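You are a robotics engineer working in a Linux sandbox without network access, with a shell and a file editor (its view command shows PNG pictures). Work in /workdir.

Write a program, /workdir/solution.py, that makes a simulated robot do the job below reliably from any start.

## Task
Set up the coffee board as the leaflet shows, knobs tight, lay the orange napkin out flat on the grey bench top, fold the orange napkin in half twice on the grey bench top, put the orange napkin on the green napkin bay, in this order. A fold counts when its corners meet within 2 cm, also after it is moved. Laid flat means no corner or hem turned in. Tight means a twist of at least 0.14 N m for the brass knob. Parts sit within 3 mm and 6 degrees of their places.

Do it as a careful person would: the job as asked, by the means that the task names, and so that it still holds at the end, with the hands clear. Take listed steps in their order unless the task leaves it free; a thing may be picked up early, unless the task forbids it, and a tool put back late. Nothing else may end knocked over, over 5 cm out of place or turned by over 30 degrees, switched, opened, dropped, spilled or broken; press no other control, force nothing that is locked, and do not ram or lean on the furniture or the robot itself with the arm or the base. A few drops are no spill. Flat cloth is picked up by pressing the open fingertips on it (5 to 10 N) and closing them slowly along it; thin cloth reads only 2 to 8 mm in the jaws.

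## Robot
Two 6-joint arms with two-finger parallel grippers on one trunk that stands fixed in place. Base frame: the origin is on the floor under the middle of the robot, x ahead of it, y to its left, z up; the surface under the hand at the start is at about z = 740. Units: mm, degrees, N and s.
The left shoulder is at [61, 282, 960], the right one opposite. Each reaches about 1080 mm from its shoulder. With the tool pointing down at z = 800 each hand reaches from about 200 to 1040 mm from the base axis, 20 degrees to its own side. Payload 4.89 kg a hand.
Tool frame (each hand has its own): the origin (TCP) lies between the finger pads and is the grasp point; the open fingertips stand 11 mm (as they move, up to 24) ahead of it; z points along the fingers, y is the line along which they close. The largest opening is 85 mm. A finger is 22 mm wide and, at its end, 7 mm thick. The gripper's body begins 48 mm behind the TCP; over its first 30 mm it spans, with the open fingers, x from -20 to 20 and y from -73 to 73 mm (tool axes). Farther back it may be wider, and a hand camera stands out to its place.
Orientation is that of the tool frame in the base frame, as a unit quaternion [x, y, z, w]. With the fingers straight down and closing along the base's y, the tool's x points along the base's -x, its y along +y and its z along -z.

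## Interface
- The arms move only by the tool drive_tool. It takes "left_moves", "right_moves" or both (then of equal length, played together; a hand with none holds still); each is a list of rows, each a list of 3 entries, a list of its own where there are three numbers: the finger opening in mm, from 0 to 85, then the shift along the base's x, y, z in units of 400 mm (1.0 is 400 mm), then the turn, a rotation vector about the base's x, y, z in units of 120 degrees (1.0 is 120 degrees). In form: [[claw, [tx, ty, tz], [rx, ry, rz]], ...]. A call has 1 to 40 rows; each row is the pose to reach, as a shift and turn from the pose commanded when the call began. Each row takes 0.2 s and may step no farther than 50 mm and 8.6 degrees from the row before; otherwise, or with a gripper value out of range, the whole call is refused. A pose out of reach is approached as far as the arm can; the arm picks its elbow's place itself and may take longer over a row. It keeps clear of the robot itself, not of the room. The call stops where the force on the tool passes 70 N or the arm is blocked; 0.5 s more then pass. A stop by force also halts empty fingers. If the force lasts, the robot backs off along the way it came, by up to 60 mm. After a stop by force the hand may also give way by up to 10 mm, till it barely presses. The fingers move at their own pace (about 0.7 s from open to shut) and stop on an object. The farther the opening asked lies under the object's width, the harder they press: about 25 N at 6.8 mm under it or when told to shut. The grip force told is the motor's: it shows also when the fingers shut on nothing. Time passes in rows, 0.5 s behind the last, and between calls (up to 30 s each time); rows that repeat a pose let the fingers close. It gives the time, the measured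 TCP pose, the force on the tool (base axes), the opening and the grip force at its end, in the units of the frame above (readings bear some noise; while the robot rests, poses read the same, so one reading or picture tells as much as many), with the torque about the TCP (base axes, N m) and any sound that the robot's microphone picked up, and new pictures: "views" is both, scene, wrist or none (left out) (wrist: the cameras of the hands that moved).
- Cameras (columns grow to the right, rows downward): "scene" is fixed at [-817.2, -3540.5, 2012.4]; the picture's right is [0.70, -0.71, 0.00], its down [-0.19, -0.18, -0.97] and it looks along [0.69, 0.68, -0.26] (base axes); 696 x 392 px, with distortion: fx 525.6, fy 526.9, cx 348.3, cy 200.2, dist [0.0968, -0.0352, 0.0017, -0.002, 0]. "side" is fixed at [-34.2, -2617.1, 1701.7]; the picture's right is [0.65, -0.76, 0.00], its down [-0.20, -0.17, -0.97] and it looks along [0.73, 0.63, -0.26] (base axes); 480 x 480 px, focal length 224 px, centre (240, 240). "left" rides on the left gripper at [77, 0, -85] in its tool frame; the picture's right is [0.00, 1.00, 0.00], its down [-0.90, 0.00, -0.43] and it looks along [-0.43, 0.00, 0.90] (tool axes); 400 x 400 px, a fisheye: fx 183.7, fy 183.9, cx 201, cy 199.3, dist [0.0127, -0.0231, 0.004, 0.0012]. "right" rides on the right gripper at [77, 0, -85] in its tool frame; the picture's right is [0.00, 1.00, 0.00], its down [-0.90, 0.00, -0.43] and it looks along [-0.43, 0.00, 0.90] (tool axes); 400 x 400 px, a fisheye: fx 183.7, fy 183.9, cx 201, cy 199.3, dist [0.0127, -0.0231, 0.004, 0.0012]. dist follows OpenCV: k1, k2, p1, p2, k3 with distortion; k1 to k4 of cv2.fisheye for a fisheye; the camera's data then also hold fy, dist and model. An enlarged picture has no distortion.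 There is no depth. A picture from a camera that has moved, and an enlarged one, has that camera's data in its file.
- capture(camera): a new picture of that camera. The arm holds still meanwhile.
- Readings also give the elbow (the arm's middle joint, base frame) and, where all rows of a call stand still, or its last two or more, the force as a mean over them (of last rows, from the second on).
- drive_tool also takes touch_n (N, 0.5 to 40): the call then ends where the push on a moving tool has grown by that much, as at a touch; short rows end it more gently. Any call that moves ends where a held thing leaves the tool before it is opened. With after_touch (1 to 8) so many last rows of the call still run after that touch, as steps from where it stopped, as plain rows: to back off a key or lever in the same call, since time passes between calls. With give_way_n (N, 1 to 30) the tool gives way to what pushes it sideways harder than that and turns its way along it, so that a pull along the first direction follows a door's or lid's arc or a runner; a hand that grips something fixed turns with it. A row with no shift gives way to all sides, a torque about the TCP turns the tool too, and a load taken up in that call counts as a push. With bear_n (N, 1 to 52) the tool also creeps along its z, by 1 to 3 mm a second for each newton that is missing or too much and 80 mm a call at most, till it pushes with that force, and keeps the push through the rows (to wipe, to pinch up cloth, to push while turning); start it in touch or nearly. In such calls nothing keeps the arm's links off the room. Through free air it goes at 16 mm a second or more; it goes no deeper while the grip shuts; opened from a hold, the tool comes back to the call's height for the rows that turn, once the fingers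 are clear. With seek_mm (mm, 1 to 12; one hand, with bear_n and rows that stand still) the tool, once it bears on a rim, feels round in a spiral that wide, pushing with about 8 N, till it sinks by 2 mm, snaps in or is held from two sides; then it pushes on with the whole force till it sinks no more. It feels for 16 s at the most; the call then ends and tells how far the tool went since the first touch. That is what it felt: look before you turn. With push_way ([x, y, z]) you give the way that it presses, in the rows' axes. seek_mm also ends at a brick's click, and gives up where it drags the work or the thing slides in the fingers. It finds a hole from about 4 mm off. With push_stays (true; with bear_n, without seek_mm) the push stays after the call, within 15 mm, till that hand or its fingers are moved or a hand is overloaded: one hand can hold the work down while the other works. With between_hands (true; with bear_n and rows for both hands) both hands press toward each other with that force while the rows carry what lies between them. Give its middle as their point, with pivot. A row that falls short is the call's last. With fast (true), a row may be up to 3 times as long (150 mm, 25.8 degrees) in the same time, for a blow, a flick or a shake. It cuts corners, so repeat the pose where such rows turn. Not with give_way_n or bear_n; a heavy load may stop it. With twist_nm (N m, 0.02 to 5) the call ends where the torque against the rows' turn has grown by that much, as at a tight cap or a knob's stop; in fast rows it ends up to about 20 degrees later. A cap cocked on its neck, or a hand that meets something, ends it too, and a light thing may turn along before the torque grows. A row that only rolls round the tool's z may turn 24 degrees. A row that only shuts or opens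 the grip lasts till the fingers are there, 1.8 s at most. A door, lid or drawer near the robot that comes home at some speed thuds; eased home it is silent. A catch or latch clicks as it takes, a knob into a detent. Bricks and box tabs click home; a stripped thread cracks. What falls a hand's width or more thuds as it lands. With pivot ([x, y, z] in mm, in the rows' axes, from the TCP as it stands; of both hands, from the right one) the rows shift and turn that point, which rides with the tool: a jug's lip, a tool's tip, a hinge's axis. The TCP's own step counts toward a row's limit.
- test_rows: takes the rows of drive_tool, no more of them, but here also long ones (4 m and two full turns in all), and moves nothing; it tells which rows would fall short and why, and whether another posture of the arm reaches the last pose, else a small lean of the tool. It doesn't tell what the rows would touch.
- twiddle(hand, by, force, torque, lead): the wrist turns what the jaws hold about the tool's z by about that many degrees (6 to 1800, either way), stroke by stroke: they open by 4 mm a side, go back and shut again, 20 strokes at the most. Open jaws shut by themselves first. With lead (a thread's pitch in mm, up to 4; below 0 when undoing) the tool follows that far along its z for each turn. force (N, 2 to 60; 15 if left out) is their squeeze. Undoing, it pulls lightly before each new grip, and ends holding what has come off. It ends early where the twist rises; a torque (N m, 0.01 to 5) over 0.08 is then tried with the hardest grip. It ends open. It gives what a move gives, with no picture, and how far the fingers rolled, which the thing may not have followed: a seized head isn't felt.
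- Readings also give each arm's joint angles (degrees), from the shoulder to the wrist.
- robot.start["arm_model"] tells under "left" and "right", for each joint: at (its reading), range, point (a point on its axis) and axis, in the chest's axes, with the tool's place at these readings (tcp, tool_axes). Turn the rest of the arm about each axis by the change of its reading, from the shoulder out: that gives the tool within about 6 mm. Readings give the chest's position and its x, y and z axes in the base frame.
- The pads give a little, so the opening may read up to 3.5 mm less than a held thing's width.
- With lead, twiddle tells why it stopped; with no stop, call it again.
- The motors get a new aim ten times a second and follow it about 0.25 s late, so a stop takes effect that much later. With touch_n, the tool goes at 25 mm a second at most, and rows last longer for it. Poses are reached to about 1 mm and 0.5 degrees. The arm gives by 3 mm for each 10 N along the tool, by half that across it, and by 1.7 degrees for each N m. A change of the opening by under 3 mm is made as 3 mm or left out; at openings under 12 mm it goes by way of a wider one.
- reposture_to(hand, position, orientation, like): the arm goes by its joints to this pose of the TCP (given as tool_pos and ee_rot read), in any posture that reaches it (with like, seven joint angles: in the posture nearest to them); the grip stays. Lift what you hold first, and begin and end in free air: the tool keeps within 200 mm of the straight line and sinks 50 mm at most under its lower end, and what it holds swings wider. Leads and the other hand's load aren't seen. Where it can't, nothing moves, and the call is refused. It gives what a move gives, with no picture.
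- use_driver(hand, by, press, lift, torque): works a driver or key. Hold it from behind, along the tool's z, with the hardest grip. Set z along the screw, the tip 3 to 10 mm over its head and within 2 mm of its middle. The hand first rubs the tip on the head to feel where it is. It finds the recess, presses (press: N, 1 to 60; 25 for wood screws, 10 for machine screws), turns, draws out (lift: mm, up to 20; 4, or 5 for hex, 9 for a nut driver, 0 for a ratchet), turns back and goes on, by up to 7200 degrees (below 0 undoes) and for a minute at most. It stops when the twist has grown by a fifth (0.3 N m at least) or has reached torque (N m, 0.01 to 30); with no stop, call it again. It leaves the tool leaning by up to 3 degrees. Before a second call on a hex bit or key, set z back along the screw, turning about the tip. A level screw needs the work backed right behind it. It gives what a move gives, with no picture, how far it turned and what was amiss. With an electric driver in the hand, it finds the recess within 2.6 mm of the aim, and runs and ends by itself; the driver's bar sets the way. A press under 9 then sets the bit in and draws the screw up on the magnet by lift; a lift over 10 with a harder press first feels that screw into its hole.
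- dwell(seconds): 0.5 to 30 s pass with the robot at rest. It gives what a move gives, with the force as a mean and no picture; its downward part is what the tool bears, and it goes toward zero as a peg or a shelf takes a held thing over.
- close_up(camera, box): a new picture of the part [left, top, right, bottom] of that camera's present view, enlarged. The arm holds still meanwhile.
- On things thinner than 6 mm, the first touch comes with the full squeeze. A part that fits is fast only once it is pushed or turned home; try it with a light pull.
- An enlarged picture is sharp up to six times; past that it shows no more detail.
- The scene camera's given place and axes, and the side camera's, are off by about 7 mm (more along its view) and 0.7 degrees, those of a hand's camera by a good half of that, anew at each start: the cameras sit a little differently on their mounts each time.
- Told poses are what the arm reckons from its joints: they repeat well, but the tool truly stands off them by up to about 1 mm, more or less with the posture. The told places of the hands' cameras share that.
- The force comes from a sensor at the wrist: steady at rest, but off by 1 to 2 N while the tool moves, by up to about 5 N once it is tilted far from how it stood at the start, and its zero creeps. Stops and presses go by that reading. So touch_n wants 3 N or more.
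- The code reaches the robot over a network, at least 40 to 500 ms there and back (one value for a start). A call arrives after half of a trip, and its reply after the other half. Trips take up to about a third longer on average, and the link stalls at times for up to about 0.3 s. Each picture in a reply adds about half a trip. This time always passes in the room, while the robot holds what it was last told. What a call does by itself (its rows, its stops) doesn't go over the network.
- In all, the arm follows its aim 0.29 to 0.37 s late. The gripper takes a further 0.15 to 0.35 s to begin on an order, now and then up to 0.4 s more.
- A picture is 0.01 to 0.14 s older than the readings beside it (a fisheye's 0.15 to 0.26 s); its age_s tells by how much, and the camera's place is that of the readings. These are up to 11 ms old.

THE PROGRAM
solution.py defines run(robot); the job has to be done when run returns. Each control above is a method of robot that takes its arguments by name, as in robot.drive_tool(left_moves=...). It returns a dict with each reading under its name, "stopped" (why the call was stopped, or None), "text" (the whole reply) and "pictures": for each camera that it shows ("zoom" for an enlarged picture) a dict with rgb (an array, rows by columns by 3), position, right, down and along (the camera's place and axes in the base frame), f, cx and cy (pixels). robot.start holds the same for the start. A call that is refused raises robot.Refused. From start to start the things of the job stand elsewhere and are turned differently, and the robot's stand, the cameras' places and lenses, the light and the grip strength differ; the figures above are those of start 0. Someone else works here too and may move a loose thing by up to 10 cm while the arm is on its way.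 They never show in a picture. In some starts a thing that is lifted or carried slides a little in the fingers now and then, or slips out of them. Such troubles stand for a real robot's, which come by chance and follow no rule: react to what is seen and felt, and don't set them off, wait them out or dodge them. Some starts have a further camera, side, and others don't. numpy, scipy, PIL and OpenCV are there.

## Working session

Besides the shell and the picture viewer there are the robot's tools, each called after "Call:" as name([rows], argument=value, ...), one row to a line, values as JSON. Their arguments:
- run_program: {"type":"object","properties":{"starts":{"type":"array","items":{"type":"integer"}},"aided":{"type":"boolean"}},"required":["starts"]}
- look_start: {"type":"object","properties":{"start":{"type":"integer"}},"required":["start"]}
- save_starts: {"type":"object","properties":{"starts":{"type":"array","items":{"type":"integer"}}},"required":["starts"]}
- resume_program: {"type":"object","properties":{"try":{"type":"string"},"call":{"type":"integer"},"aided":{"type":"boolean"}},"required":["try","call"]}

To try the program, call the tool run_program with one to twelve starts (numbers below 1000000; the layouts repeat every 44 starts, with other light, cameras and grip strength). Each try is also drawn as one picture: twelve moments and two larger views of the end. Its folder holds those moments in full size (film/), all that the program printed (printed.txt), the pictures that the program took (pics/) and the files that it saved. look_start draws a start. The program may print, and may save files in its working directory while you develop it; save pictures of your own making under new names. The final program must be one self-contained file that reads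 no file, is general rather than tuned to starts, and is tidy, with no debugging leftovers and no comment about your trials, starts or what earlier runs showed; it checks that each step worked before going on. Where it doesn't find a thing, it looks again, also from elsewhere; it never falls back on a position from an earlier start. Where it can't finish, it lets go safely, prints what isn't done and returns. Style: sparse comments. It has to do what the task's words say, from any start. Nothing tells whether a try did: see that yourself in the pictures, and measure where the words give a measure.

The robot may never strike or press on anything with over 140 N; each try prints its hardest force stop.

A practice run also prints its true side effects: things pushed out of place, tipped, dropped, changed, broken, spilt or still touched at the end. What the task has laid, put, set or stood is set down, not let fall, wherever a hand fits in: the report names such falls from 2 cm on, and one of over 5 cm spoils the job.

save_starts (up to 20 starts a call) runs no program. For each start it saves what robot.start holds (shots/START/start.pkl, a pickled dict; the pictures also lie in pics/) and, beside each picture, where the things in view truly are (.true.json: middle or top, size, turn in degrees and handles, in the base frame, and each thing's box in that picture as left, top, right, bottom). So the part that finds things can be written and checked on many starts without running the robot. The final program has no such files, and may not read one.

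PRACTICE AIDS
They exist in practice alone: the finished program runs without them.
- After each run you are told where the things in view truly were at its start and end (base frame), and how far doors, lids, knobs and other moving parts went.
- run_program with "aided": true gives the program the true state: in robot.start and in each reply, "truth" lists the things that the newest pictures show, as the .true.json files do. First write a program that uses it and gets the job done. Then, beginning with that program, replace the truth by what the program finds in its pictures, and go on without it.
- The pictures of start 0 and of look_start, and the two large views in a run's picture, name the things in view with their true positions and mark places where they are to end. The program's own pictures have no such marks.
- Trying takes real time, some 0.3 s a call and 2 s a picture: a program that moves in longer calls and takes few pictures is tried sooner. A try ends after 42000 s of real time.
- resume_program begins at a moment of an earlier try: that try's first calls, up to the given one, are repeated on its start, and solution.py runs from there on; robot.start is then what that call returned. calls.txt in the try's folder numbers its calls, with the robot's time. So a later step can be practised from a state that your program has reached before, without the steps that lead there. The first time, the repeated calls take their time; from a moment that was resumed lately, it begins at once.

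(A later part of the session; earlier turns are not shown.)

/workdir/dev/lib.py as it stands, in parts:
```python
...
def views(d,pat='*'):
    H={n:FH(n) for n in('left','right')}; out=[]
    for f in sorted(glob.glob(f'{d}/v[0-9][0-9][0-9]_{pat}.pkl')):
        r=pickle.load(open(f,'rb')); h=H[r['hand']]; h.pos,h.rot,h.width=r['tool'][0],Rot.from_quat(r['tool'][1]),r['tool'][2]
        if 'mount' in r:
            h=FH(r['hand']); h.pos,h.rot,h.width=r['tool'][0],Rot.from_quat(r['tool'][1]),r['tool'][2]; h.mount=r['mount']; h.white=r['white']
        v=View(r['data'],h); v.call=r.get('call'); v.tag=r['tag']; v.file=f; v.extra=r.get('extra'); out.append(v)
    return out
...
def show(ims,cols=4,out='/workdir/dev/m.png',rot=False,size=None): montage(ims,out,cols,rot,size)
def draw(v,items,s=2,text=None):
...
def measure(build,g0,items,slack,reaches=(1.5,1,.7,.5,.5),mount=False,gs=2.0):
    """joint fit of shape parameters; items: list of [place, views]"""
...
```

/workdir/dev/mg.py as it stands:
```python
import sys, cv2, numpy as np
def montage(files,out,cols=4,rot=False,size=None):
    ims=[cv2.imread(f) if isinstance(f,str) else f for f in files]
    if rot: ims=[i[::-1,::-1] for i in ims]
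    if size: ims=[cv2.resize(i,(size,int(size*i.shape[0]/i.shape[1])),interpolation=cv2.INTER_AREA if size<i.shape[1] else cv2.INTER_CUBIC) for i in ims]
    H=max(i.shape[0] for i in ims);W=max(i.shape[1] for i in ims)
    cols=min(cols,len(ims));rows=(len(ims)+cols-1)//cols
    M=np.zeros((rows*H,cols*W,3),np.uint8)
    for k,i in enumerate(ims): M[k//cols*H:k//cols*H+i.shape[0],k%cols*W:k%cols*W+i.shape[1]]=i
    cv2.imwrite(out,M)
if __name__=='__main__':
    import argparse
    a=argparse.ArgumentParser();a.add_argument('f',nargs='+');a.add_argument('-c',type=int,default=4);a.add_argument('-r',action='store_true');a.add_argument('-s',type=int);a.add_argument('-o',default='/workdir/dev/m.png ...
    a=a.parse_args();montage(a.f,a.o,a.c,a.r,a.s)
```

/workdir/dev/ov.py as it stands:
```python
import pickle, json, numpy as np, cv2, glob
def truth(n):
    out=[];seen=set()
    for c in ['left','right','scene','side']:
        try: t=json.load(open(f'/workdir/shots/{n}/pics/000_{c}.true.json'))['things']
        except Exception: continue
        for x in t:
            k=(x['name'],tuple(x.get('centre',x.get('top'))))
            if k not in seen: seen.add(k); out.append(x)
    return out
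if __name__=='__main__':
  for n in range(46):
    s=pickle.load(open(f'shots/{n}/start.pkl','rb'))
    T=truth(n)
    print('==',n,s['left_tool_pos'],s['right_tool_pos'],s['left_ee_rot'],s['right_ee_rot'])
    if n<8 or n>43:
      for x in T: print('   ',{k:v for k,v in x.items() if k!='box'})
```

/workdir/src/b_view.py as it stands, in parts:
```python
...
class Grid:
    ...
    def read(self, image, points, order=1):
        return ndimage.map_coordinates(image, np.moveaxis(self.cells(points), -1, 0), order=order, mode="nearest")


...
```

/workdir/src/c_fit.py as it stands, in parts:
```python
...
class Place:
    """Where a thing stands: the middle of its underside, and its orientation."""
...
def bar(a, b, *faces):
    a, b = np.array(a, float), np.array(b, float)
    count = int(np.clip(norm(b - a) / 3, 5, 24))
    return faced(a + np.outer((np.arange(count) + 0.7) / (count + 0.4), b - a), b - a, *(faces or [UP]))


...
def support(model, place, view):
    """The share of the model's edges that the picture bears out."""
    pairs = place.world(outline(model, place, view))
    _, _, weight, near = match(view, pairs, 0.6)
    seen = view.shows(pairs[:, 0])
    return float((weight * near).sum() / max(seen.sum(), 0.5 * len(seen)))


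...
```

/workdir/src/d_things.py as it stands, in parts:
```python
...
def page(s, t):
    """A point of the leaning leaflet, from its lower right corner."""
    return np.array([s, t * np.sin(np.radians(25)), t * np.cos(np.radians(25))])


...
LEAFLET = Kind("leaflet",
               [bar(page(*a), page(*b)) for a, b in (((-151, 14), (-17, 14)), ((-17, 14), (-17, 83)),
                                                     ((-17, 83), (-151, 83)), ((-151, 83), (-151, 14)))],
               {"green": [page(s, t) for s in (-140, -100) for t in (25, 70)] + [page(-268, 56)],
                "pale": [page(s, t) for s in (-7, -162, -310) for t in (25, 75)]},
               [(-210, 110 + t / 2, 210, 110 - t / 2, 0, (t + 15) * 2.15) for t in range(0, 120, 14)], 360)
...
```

View /workdir/dev/m.png

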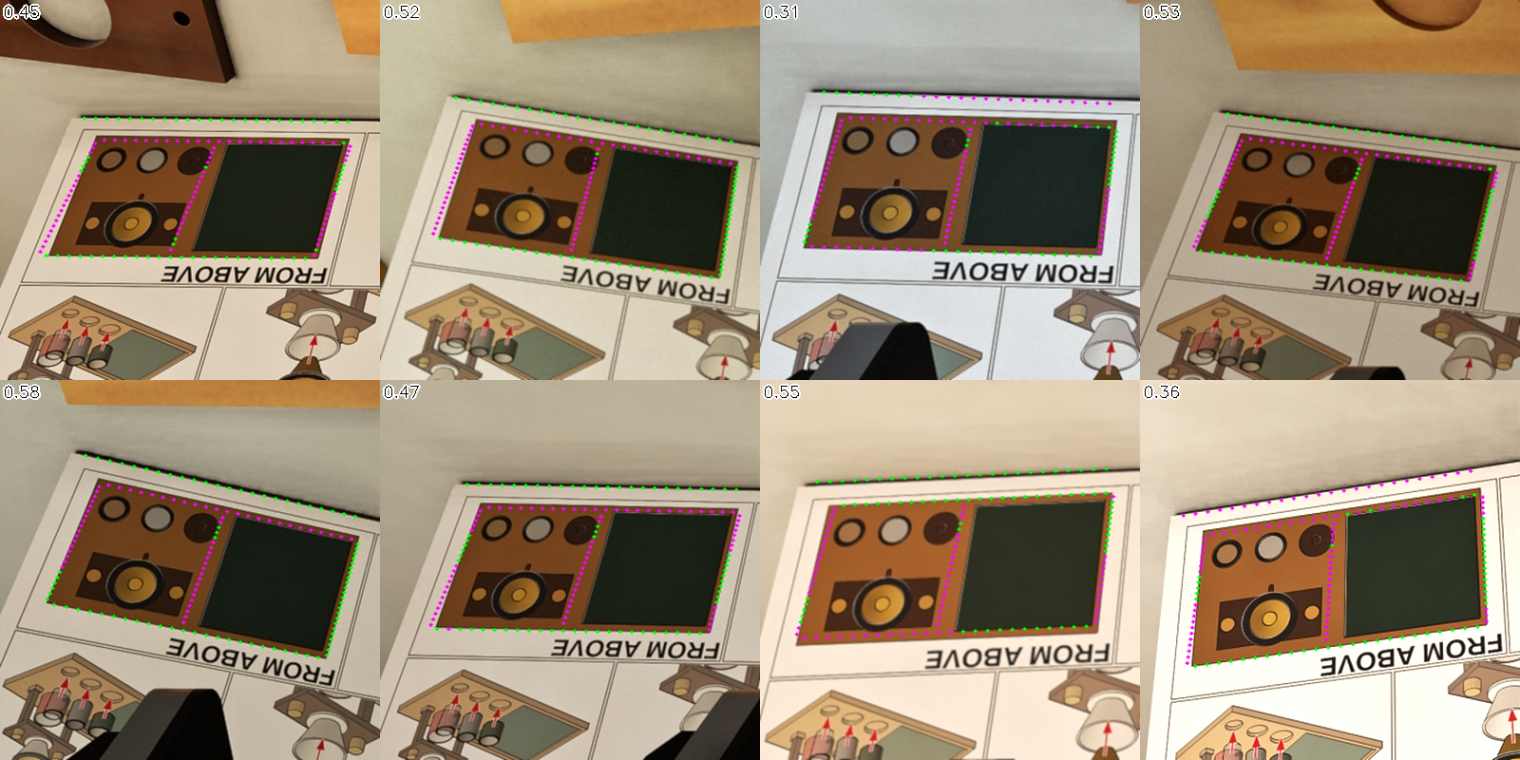

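```bash
cd /workdir && ls runs | tail -30; ls runs/016_start1; tail -5 runs/016_start1/calls.txt; ls start0 start0/pics
```

```text
009_start350
009_start42
009_start86
010_start14
010_start21
010_start31
010_start42
010_start6
011_start0
011_start1
011_start3
011_start5
012_start5
013_start12
013_start15
013_start4
013_start8
014_start0
014_start15
015_start0
015_start15
015_start3
016_start0
016_start1
016_start15
016_start2
016_start4
016_start5
016_start6
016_start7
calls.txt
film
film.png
log.txt
pics
printed.txt
solution.py
trace.txt
v001_scan.pkl
v002_board.pkl
v003_leaflet.pkl
v004_cal.pkl
v005_cal.pkl
v006_cal.pkl
v007_cal.pkl
v008_cal.pkl
v009_cal.pkl
v010_scan.pkl
v011_bridge.pkl
v012_filter.pkl
v013_mug.pkl
v014_glass.pkl
v015_dripper.pkl
v016_lid.pkl
v017_milk_pot.pkl
v018_milk_pot.pkl
v019_sugar_pot.pkl
v020_sugar_pot.pkl
v021_scan.pkl
v022_milk_pot.pkl
v023_cal.pkl
v024_cal.pkl
v025_cal.pkl
v026_cal.pkl
v027_cal.pkl
v028_cal.pkl
v029_scan.pkl
v030_post_holder.pkl
v031_knob.pkl
v032_knob.pkl
v033_post.pkl
v034_post.pkl
v035_scan.pkl
v036_post.pkl
v037_held_post.pkl
v038_board.pkl
v039_post.pkl
v040_post.pkl
v041_held_post.pkl
v042_board.pkl
v043_post.pkl
v044_mug.pkl
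v045_held_mug.pkl
v046_board.pkl
v047_mug.pkl
v048_bridge.pkl
v049_held_bridge.pkl
v050_bridge.pkl
v051_held_bridge.pkl
v052_board.pkl
v053_bridge.pkl
v054_knob.pkl
v055_held_knob.pkl
v056_knob.pkl
v057_held_knob.pkl
v058_board.pkl
v059_knob.pkl
v060_knob.pkl
v061_held_knob.pkl
v062_knob.pkl
v063_held_knob.pkl
v064_board.pkl
v065_knob.pkl
v066_dripper.pkl
v067_held_dripper.pkl
v068_board.pkl
v069_dripper.pkl
v070_filter.pkl
v071_held_filter.pkl
v072_board.pkl
v073_filter.pkl
v074_sugar_pot.pkl
v075_held_sugar_pot.pkl
v076_board.pkl
v077_sugar_pot.pkl
v078_milk_pot.pkl
v079_held_milk_pot.pkl
v080_board.pkl
v081_milk_pot.pkl
v082_glass.pkl
v083_held_glass.pkl
v084_board.pkl
v085_glass.pkl
v086_lid.pkl
v087_held_lid.pkl
v088_board.pkl
v089_lid.pkl
v090_post_holder.pkl
299 855.9 s drive_tool
300 857.7 s drive_tool
301 859.7 s drive_tool
302 861.5 s drive_tool
303 862.6 s drive_tool
start0:
pics

start0/pics:
000_left.json
000_left.png
000_right.json
000_right.png
000_scene.json
000_scene.png
000_side.json
000_side.png
```

```bash
cd /workdir && for s in 2 5; do echo == $s; grep -n -A14 "route knob" runs/016_start$s/log.txt | grep -v "check " | cut -c1-210 | head -48; done; grep -h -B3 -A3 "seek_mm" runs/016_start5/trace.txt | cut -c1-330 | head -30
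```

```text
== 2
83:route knob right [-15.   0.] [-61.1   0. ] relay [571. -40. 740.]
85- seen knob [ 769.68 -278.79  740.  ] moved [0.5 0.4 0. ] [err [-0.3, -0.8, 0.0] yaw 0.0 truetilt 0]
86- gripped knob 21.6 [ 0.02 -0.11 -0.16] [ 1.4 -0.4  0.3] 21.0
87- held knob 21.6 slid -1 change [ 0.11 -0.38  0.29] [0.34 0.19 0.  ] 0.72 [err [0.1, -0.6, 0.5] yaw 0.6 truetilt 0]
88- down knob [ 0.3  -0.16  0.49] [-0.2  0.8 -0.8] True
89:route knob left [-61.25   0.  ] [-1.1  0. ]  [798.04 207.69 874.4 ]
91- seen knob [571.03 -39.64 740.  ] moved [-0.28  0.51  0.  ] [err [0.0, 0.4, 0.0] yaw 0.8 truetilt 0]
92- gripped knob 21.6 [0.07 0.14 0.64] [-0.5 -0.6  0.8] 20.4
93- held knob 21.6 slid 2 change [-0.23 -0.4   0.57] [0.04 1.52 0.  ] 0.77 [err [-0.7, -0.8, -0.0] yaw 0.2 truetilt 0]
94- board [-0.4  -0.12  0.07] 0.05 0.05 0.73
95- down knob [ 0.12  0.13 -0.22] [-0.5 -0.6  1. ] True
96- twiddle None 1060.0 [794.9 208.3 900.1] None
97- twiddle None 900.0 [794.  209.4 899.9] None
98- twiddle the twist at the wrist rose to the torque asked for 206.0 [794.  209.9 900.1] None
100- after knob [-0.61 -0.06  0.  ] 0.0 [err [0.0, -0.3, 0.0] yaw 79.9 truetilt 0]
101:route knob right [75.  0.] [-61.1   0. ] relay [571. -40. 740.]
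103- seen knob [ 903.17 -239.18  740.  ] moved [ 1.1  -0.01  0.  ] [err [0.2, -0.2, 0.0] yaw 33.0 truetilt 0]
104- gripped knob 21.6 [-0.07 -0.22 -0.16] [1.3 0.3 0. ] 20.2
105- held knob 21.6 slid -1 change [-0.07 -0.3   0.64] [ 0.09  0.05 -0.  ] 0.72 [err [-0.4, -0.2, 1.1] yaw 31.9 truetilt 0]
106- down knob [-0.19  0.18  0.64] [0.4 0.7 0.7] True
107:route knob left [-60.98   0.  ] [-1.1  0. ]  [795.84  92.71 874.4 ]
109- seen knob [570.84 -39.86 740.  ] moved [ 0.03 -0.04  0.  ] [err [-0.2, 0.1, 0.0] yaw 32.0 truetilt 0]
110- gripped knob 21.6 [ 0.86  0.06 -0.16] [ 0.  -0.6  1. ] 20.2
111- held knob 21.6 slid 0 change [-0.16 -0.25  0.07] [ 0.02  0.79 -0.  ] 0.74 [err [-0.7, -0.1, 0.5] yaw 32.4 truetilt 1]
112- board [-0.23 -0.19  0.04] -0.01 0.07 0.76
113- held knob 21.6 slid -1 change [-0.05  0.09  0.59] [0.03 1.17 0.  ] 0.8 [err [-0.7, -0.3, 0.5] yaw 32.3 truetilt 1]
114- down knob [-0.31  0.22  4.15] [-0.7 -0.9  1.2] False
115- held knob 21.6 slid 0 change [-0.21 -0.26 -0.19] [0.02 0.53 0.  ] 0.89 [err [-0.9, -0.0, 0.2] yaw 31.7 truetilt 1]
116- seek 3.76 None [-0.4 -1.2  7.3]
117- held knob 21.6 slid 0 change [ 0.13 -0.05 -0.19] [0.   0.27 0.  ] 0.88 [err [0.1, -0.1, 1.1] yaw 32.3 truetilt 2]
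118- board [-0.2  -0.34  0.02] -0.02 0.07 0.74
119- down knob [-0.27  0.36 -0.33] [-0.2 -0.7  1. ] True
120- twiddle None 1060.0 [792.4  93.1 900.8] None
121- twiddle None 900.0 [793.6  94.2 900.8] None
== 5
74:route knob right [15.  0.] [-46.51   0.  ] relay [611.  20. 740.]
76- seen knob [ 887.39 -158.02  740.  ] moved [ 0.55 -0.42  0.  ] [err [0.4, -0.0, 0.0] yaw -85.0 truetilt 0]
77- gripped knob 21.6 [0.31 0.42 0.04] [0.1 0.  0.1] 36.8
78- held knob 21.6 slid 1 change [-0.39  0.2  -0.18] [ 0.73  0.7  -0.  ] 0.81 [err [-0.4, -0.3, 0.1] yaw -85.2 truetilt 1]
79- down knob [ 0.36  0.19 -0.08] [0.3 0.4 0.5] True
80:route knob left [-46.13   0.  ] [-1.51  0.  ]  [798.92 247.15 874.4 ]
82- seen knob [611.67  20.19 740.  ] moved [ 0.31 -0.    0.  ] [err [-0.3, 0.2, 0.0] yaw -85.1 truetilt 0]
83- gripped knob 21.6 [0.33 0.21 0.04] [ 0.3  0.6 -0.3] 36.4
84- held knob 21.6 slid -1 change [0.47 0.33 0.05] [ 0.02  1.17 -0.  ] 0.8 [err [-0.0, 0.0, -0.4] yaw -85.4 truetilt 0]
85- board [0.  0.2 0.1] -0.01 0.02 0.74
86- down knob [ 0.59  0.22 -0.44] [0.5 0.6 0.2] True
87- twiddle None 1050.0 [796.3 247.7 899.4] None
88- twiddle None 900.0 [798.7 248.  897.3] None
89- twiddle the twist at the wrist rose to the torque asked for 233.0 [799. 248. 897.] None
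91- after knob [-0.47 -0.03  0.  ] 0.0 [err [-0.1, 0.2, 0.0] yaw 32.5 truetilt 0]
92:route knob right [-30.   0.] [-46.51   0.  ] relay [611.  20. 740.]
94- seen knob [ 866.42 -285.83  740.  ] moved [-0.23 -0.99  0.  ] [err [-0.6, 0.2, 0.0] yaw -77.0 truetilt 0]
95- gripped knob 21.6 [ 0.38 -0.77  0.34] [ 0.3  0.6 -0.5] 36.0
96- held knob 21.6 slid 0 change [ 0.08 -0.14  0.04] [0.14 0.13 0.  ] 0.75 [err [0.1, -0.0, -0.1] yaw -77.1 truetilt 0]
97- down knob [ 0.32 -0.06  0.14] [-0.3  0.4 -0.9] True
98:route knob left [-46.61   0.  ] [13.49  0.  ]  [795.9  132.19 874.4 ]
100- seen knob [611.12  20.48 740.  ] moved [-0.2   0.54  0.  ] [err [0.1, 0.5, 0.0] yaw -76.6 truetilt 0]
101- gripped knob 21.6 [0.08 0.02 0.34] [ 0.5  0.4 -0.2] 35.8
102- held knob 21.6 slid -2 change [0.52 0.33 0.53] [-0.28  1.14  0.  ] 0.81 [err [0.6, 0.1, 0.7] yaw -77.2 truetilt 1]
103- board [ 0.32 -0.08 -0.17] -0.03 0.03 0.77
104- held knob 21.6 slid 0 change [-0.06 -0.12 -0.22] [-0.25  1.08  0.  ] 0.81 [err [0.4, 0.2, 0.2] yaw -76.6 truetilt 2]
105- down knob [0.3  0.1  3.84] [ 0.2  0.6 -0.5] False
106- held knob 21.6 slid 0 change [ 0.1   0.17 -0.08] [-0.06  0.27 -0.  ] 0.92 [err [-0.2, -0.2, 1.0] yaw -77.4 truetilt 2]
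107- seek 3.56 None [ 0.2 -0.3  7.1]
108- held knob 21.6 slid 0 change [-0.35 -0.15  0.01] [-0.33  1.4   0.  ] 0.81 [err [-0.1, 0.7, 0.4] yaw -77.4 truetilt 0]
109- board [ 0.15 -0.19 -0.15] -0.01 0.03 0.8
110- held knob 21.6 slid 0 change [-0.23 -0.02 -0.19] [-0.16  0.68 -0.  ] 0.75 [err [0.1, 0.8, 0.7] yaw -77.4 truetilt 2]
111- down knob [ 0.06 -0.17 18.34] [0.5 0.6 0.2] False
112- held knob 21.6 slid -2 change [0.01 0.06 2.17] [-0.    0.01 -0.  ] 0.76 [err [0.8, 1.0, 0.2] yaw -81.7 truetilt 2]
208 t=586.0 rt=700 drive_tool {'touch_n': 5.0} left [795.1, 131.8, 911.5] w=21.6 F=[0.7, 0.4, -0.7]  ['head pan, tilt: [8.2, 48.3]']
209 t=588.3 rt=703 drive_tool {'touch_n': 4} left [795.2, 131.8, 905.9] w=21.6 F=[0.2, 0.6, -0.5] STOP:stopped in row 7 (left hand): the force on the tool changed by as much as was asked; the commanded pose now lies on the row's line, as far along as the tool got ['head pan, tilt: [8.2, 48.3]', "stopped in row 7 (left hand): the
210 t=588.3 rt=704 close_up {'camera': 'left', 'box': [169, 205, 223, 259]}  
211 t=606.4 rt=741 drive_tool {'bear_n': 9, 'seek_mm': 3.5} left [797.5, 132.4, 905.7] w=21.6 F=[0.2, -0.3, 7.1]  ['the left tool went since the first touch: [2.1, 1.0, -0.1]', 'head pan, tilt: [8.2, 48.3]']
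212 t=606.4 rt=742 close_up {'camera': 'left', 'box': [169, 205, 222, 258]}  
213 t=608.9 rt=746 drive_tool {} left [793.7, 132.2, 923.1] w=21.6 F=[0.9, 1.0, -1.9]  ['head pan, tilt: [8.2, 48.3]']
214 t=608.9 rt=747 close_up {'camera': 'left', 'box': [169, 205, 223, 258]}  
--
216 t=611.2 rt=751 drive_tool {} left [794.1, 131.1, 923.9] w=21.6 F=[1.0, 0.6, -1.5]  ['head pan, tilt: [8.2, 48.3]']
217 t=612.7 rt=754 drive_tool {'touch_n': 5.0} left [794.3, 131.2, 920.6] w=21.6 F=[0.5, 0.6, 0.2] STOP:stopped in row 3 (left hand): the force on the tool changed by as much as was asked; the commanded pose now lies on the row's line, as far along as the tool got ['head pan, tilt: [8.2, 48.3]', "stopped in row 3 (left hand): th
218 t=612.7 rt=755 close_up {'camera': 'left', 'box': [169, 204, 223, 258]}  
219 t=630.9 rt=791 drive_tool {'bear_n': 9, 'seek_mm': 3.5} left [795.8, 132.3, 917.9] w=21.6 F=[-0.2, -0.4, 6.9]  ['the left tool went since the first touch: [1.5, 1.3, -2.3]', 'head pan, tilt: [8.2, 48.3]']
220 t=630.9 rt=792 close_up {'camera': 'left', 'box': [169, 204, 223, 258]}  
221 t=633.4 rt=797 drive_tool {} left [793.8, 132.2, 921.7] w=21.6 F=[0.9, 0.3, -1.6]  ['head pan, tilt: [8.2, 48.3]']
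222 t=633.4 rt=798 close_up {'camera': 'left', 'box': [169, 205, 223, 260]}  
--
224 t=635.7 rt=802 drive_tool {} left [795.1, 129.2, 921.5] w=21.6 F=[0.6, 0.9, -1.2]  ['head pan, tilt: [8.2, 48.3]']
225 t=637.2 rt=804 drive_tool {'touch_n': 5.0} left [796.0, 129.4, 918.6] w=21.6 F=[0.7, 0.3, 0.5] STOP:stopped in row 3 (left hand): the force on the tool changed by as much as was asked; the commanded pose now lies on the row's line, as far along as the tool got ['head pan, tilt: [8.2, 48.3]', "stopped in row 3 (left hand): th
226 t=637.2 rt=805 close_up {'camera': 'left', 'box': [169, 205, 223, 260]}  
227 t=655.2 rt=842 drive_tool {'bear_n': 9, 'seek_mm': 3.5} left [796.2, 130.6, 916.8] w=21.6 F=[0.1, 0.5, 6.7]  ['the left tool went since the first touch: [0.1, 1.0, -1.5]', 'head pan, tilt: [8.2, 48.3]']
228 t=655.2 rt=844 close_up {'camera': 'left', 'box': [169, 205, 223, 260]}  
229 t=657.8 rt=848 drive_tool {} left [793.7, 131.6, 919.8] w=21.6 F=[0.3, 0.1, -1.3]  ['head pan, tilt: [8.2, 48.3]']
230 t=657.8 rt=849 close_up {'camera': 'left', 'box': [168, 206, 223, 261]}  
--
232 t=660.2 rt=853 drive_tool {} left [792.0, 133.0, 919.7] w=21.6 F=[0.7, 1.0, -1.4]  ['head pan, tilt: [8.2, 48.3]']
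233 t=661.6 rt=856 drive_tool {'touch_n': 5.0} left [792.7, 133.0, 916.8] w=21.6 F=[0.9, 0.3, 0.0] STOP:stopped in row 3 (left hand): the force on the tool changed by as much as was asked; the commanded pose now lies on the row's line, as far along as the tool got ['head pan, tilt: [8.2, 48.3]', "stopped in row 3 (left hand): th
234 t=661.6 rt=857 close_up {'camera': 'left', 'box': [168, 206, 223, 261]}  
235 t=679.7 rt=892 drive_tool {'bear_n': 9, 'seek_mm': 3.5} left [794.0, 134.5, 915.2] w=21.6 F=[-0.3, -0.6, 6.4]  ['the left tool went since the first touch: [1.4, 1.7, -1.5]', 'head pan, tilt: [8.2, 48.3]']
236 t=679.7 rt=893 close_up {'camera': 'left', 'box': [168, 206, 223, 261]}  
```

```bash
cd /workdir && cat > /tmp/lf.py <<'E'
exec(open('/workdir/dev/lib.py').read())
items=[]
for d in sorted(glob.glob('runs/01[456]_start*')):
    for v in views(d,'leaflet')[:1]:
        pl=Place(v.extra[0],Rot.from_quat(v.extra[1]))
        if support(LEAFLET.edges,pl,v)>.25: items.append([pl,[v]])
def build(s0,s1,t0,t1,m):
    return [bar(page(*a),page(*b)) for a,b in (((s0,t0),(s1,t0)),((s1,t0),(s1,t1)),((s1,t1),(s0,t1)),((s0,t1),(s0,t0)),((m,t0+4),(m,t1-4)),((-150,0),(0,0)),((0,0),(0,90)))]
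g=measure(build,dict(s0=-151,s1=-17,t0=14,t1=83,m=-86),items,[3,3,0,0,0,1],(3,3,2,2,1.5,1,.7))
print(g,len(items),[round(support(build(**g),p,v[0]),2) for p,v in items])
show([draw(v[0],[(build(**g),p)],1) for p,v in items[:4]],4,size=380)
E
python3 /tmp/lf.py
```

```text
{'s0': -152.6, 's1': -17.53, 't0': 11.31, 't1': 83.65, 'm': -89.34} 13 [0.54, 0.6, 0.55, 0.66, 0.63, 0.55, 0.58, 0.66, 0.66, 0.71, 0.45, 0.47, 0.7]
```

View /workdir/dev/m.png

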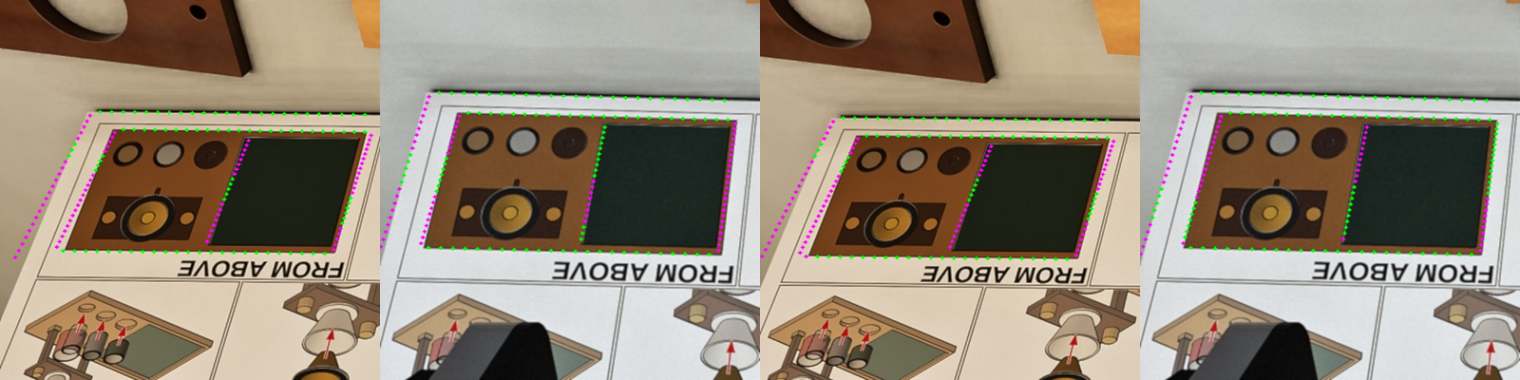

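```bash
cd /workdir && cat > /tmp/lf.py <<'E'
exec(open('/workdir/dev/lib.py').read())
items=[]
for d in sorted(glob.glob('runs/01[456]_start*')):
    for v in views(d,'leaflet')[:1]:
        pl=Place(v.extra[0],Rot.from_quat(v.extra[1]))
        if support(LEAFLET.edges,pl,v)>.25: items.append([pl,[v]])
def build(s0,s1,t0,t1,m,a,z):
    P=lambda s,t:np.array([s,t*np.sin(np.radians(a)),z+t*np.cos(np.radians(a))])
    return [bar(P(*p),P(*q)) for p,q in (((s0,t0),(s1,t0)),((s1,t0),(s1,t1)),((s1,t1),(s0,t1)),((s0,t1),(s0,t0)),((m,t0+4),(m,t1-4)),((-150,0),(0,0)),((0,0),(0,90)))]
g=measure(build,dict(s0=-152,s1=-17,t0=11.3,t1=83,m=-89,a=22,z=0),items,[3,3,0,0,0,1],(4,4,3,3,3,2,2,2,1.5,1.5,1,1,.7),gs=4)
print(g,len(items),[round(support(build(**g),p,v[0]),2) for p,v in items])
E
python3 /tmp/lf.py
```

```text
{'s0': -151.72, 's1': -17.19, 't0': 10.68, 't1': 80.04, 'm': -88.44, 'a': 29.97, 'z': 0.82} 13 [1.0, 0.74, 1.0, 0.74, 1.0, 1.0, 0.7, 0.74, 0.9, 0.58, 0.98, 0.45, 1.0]
```

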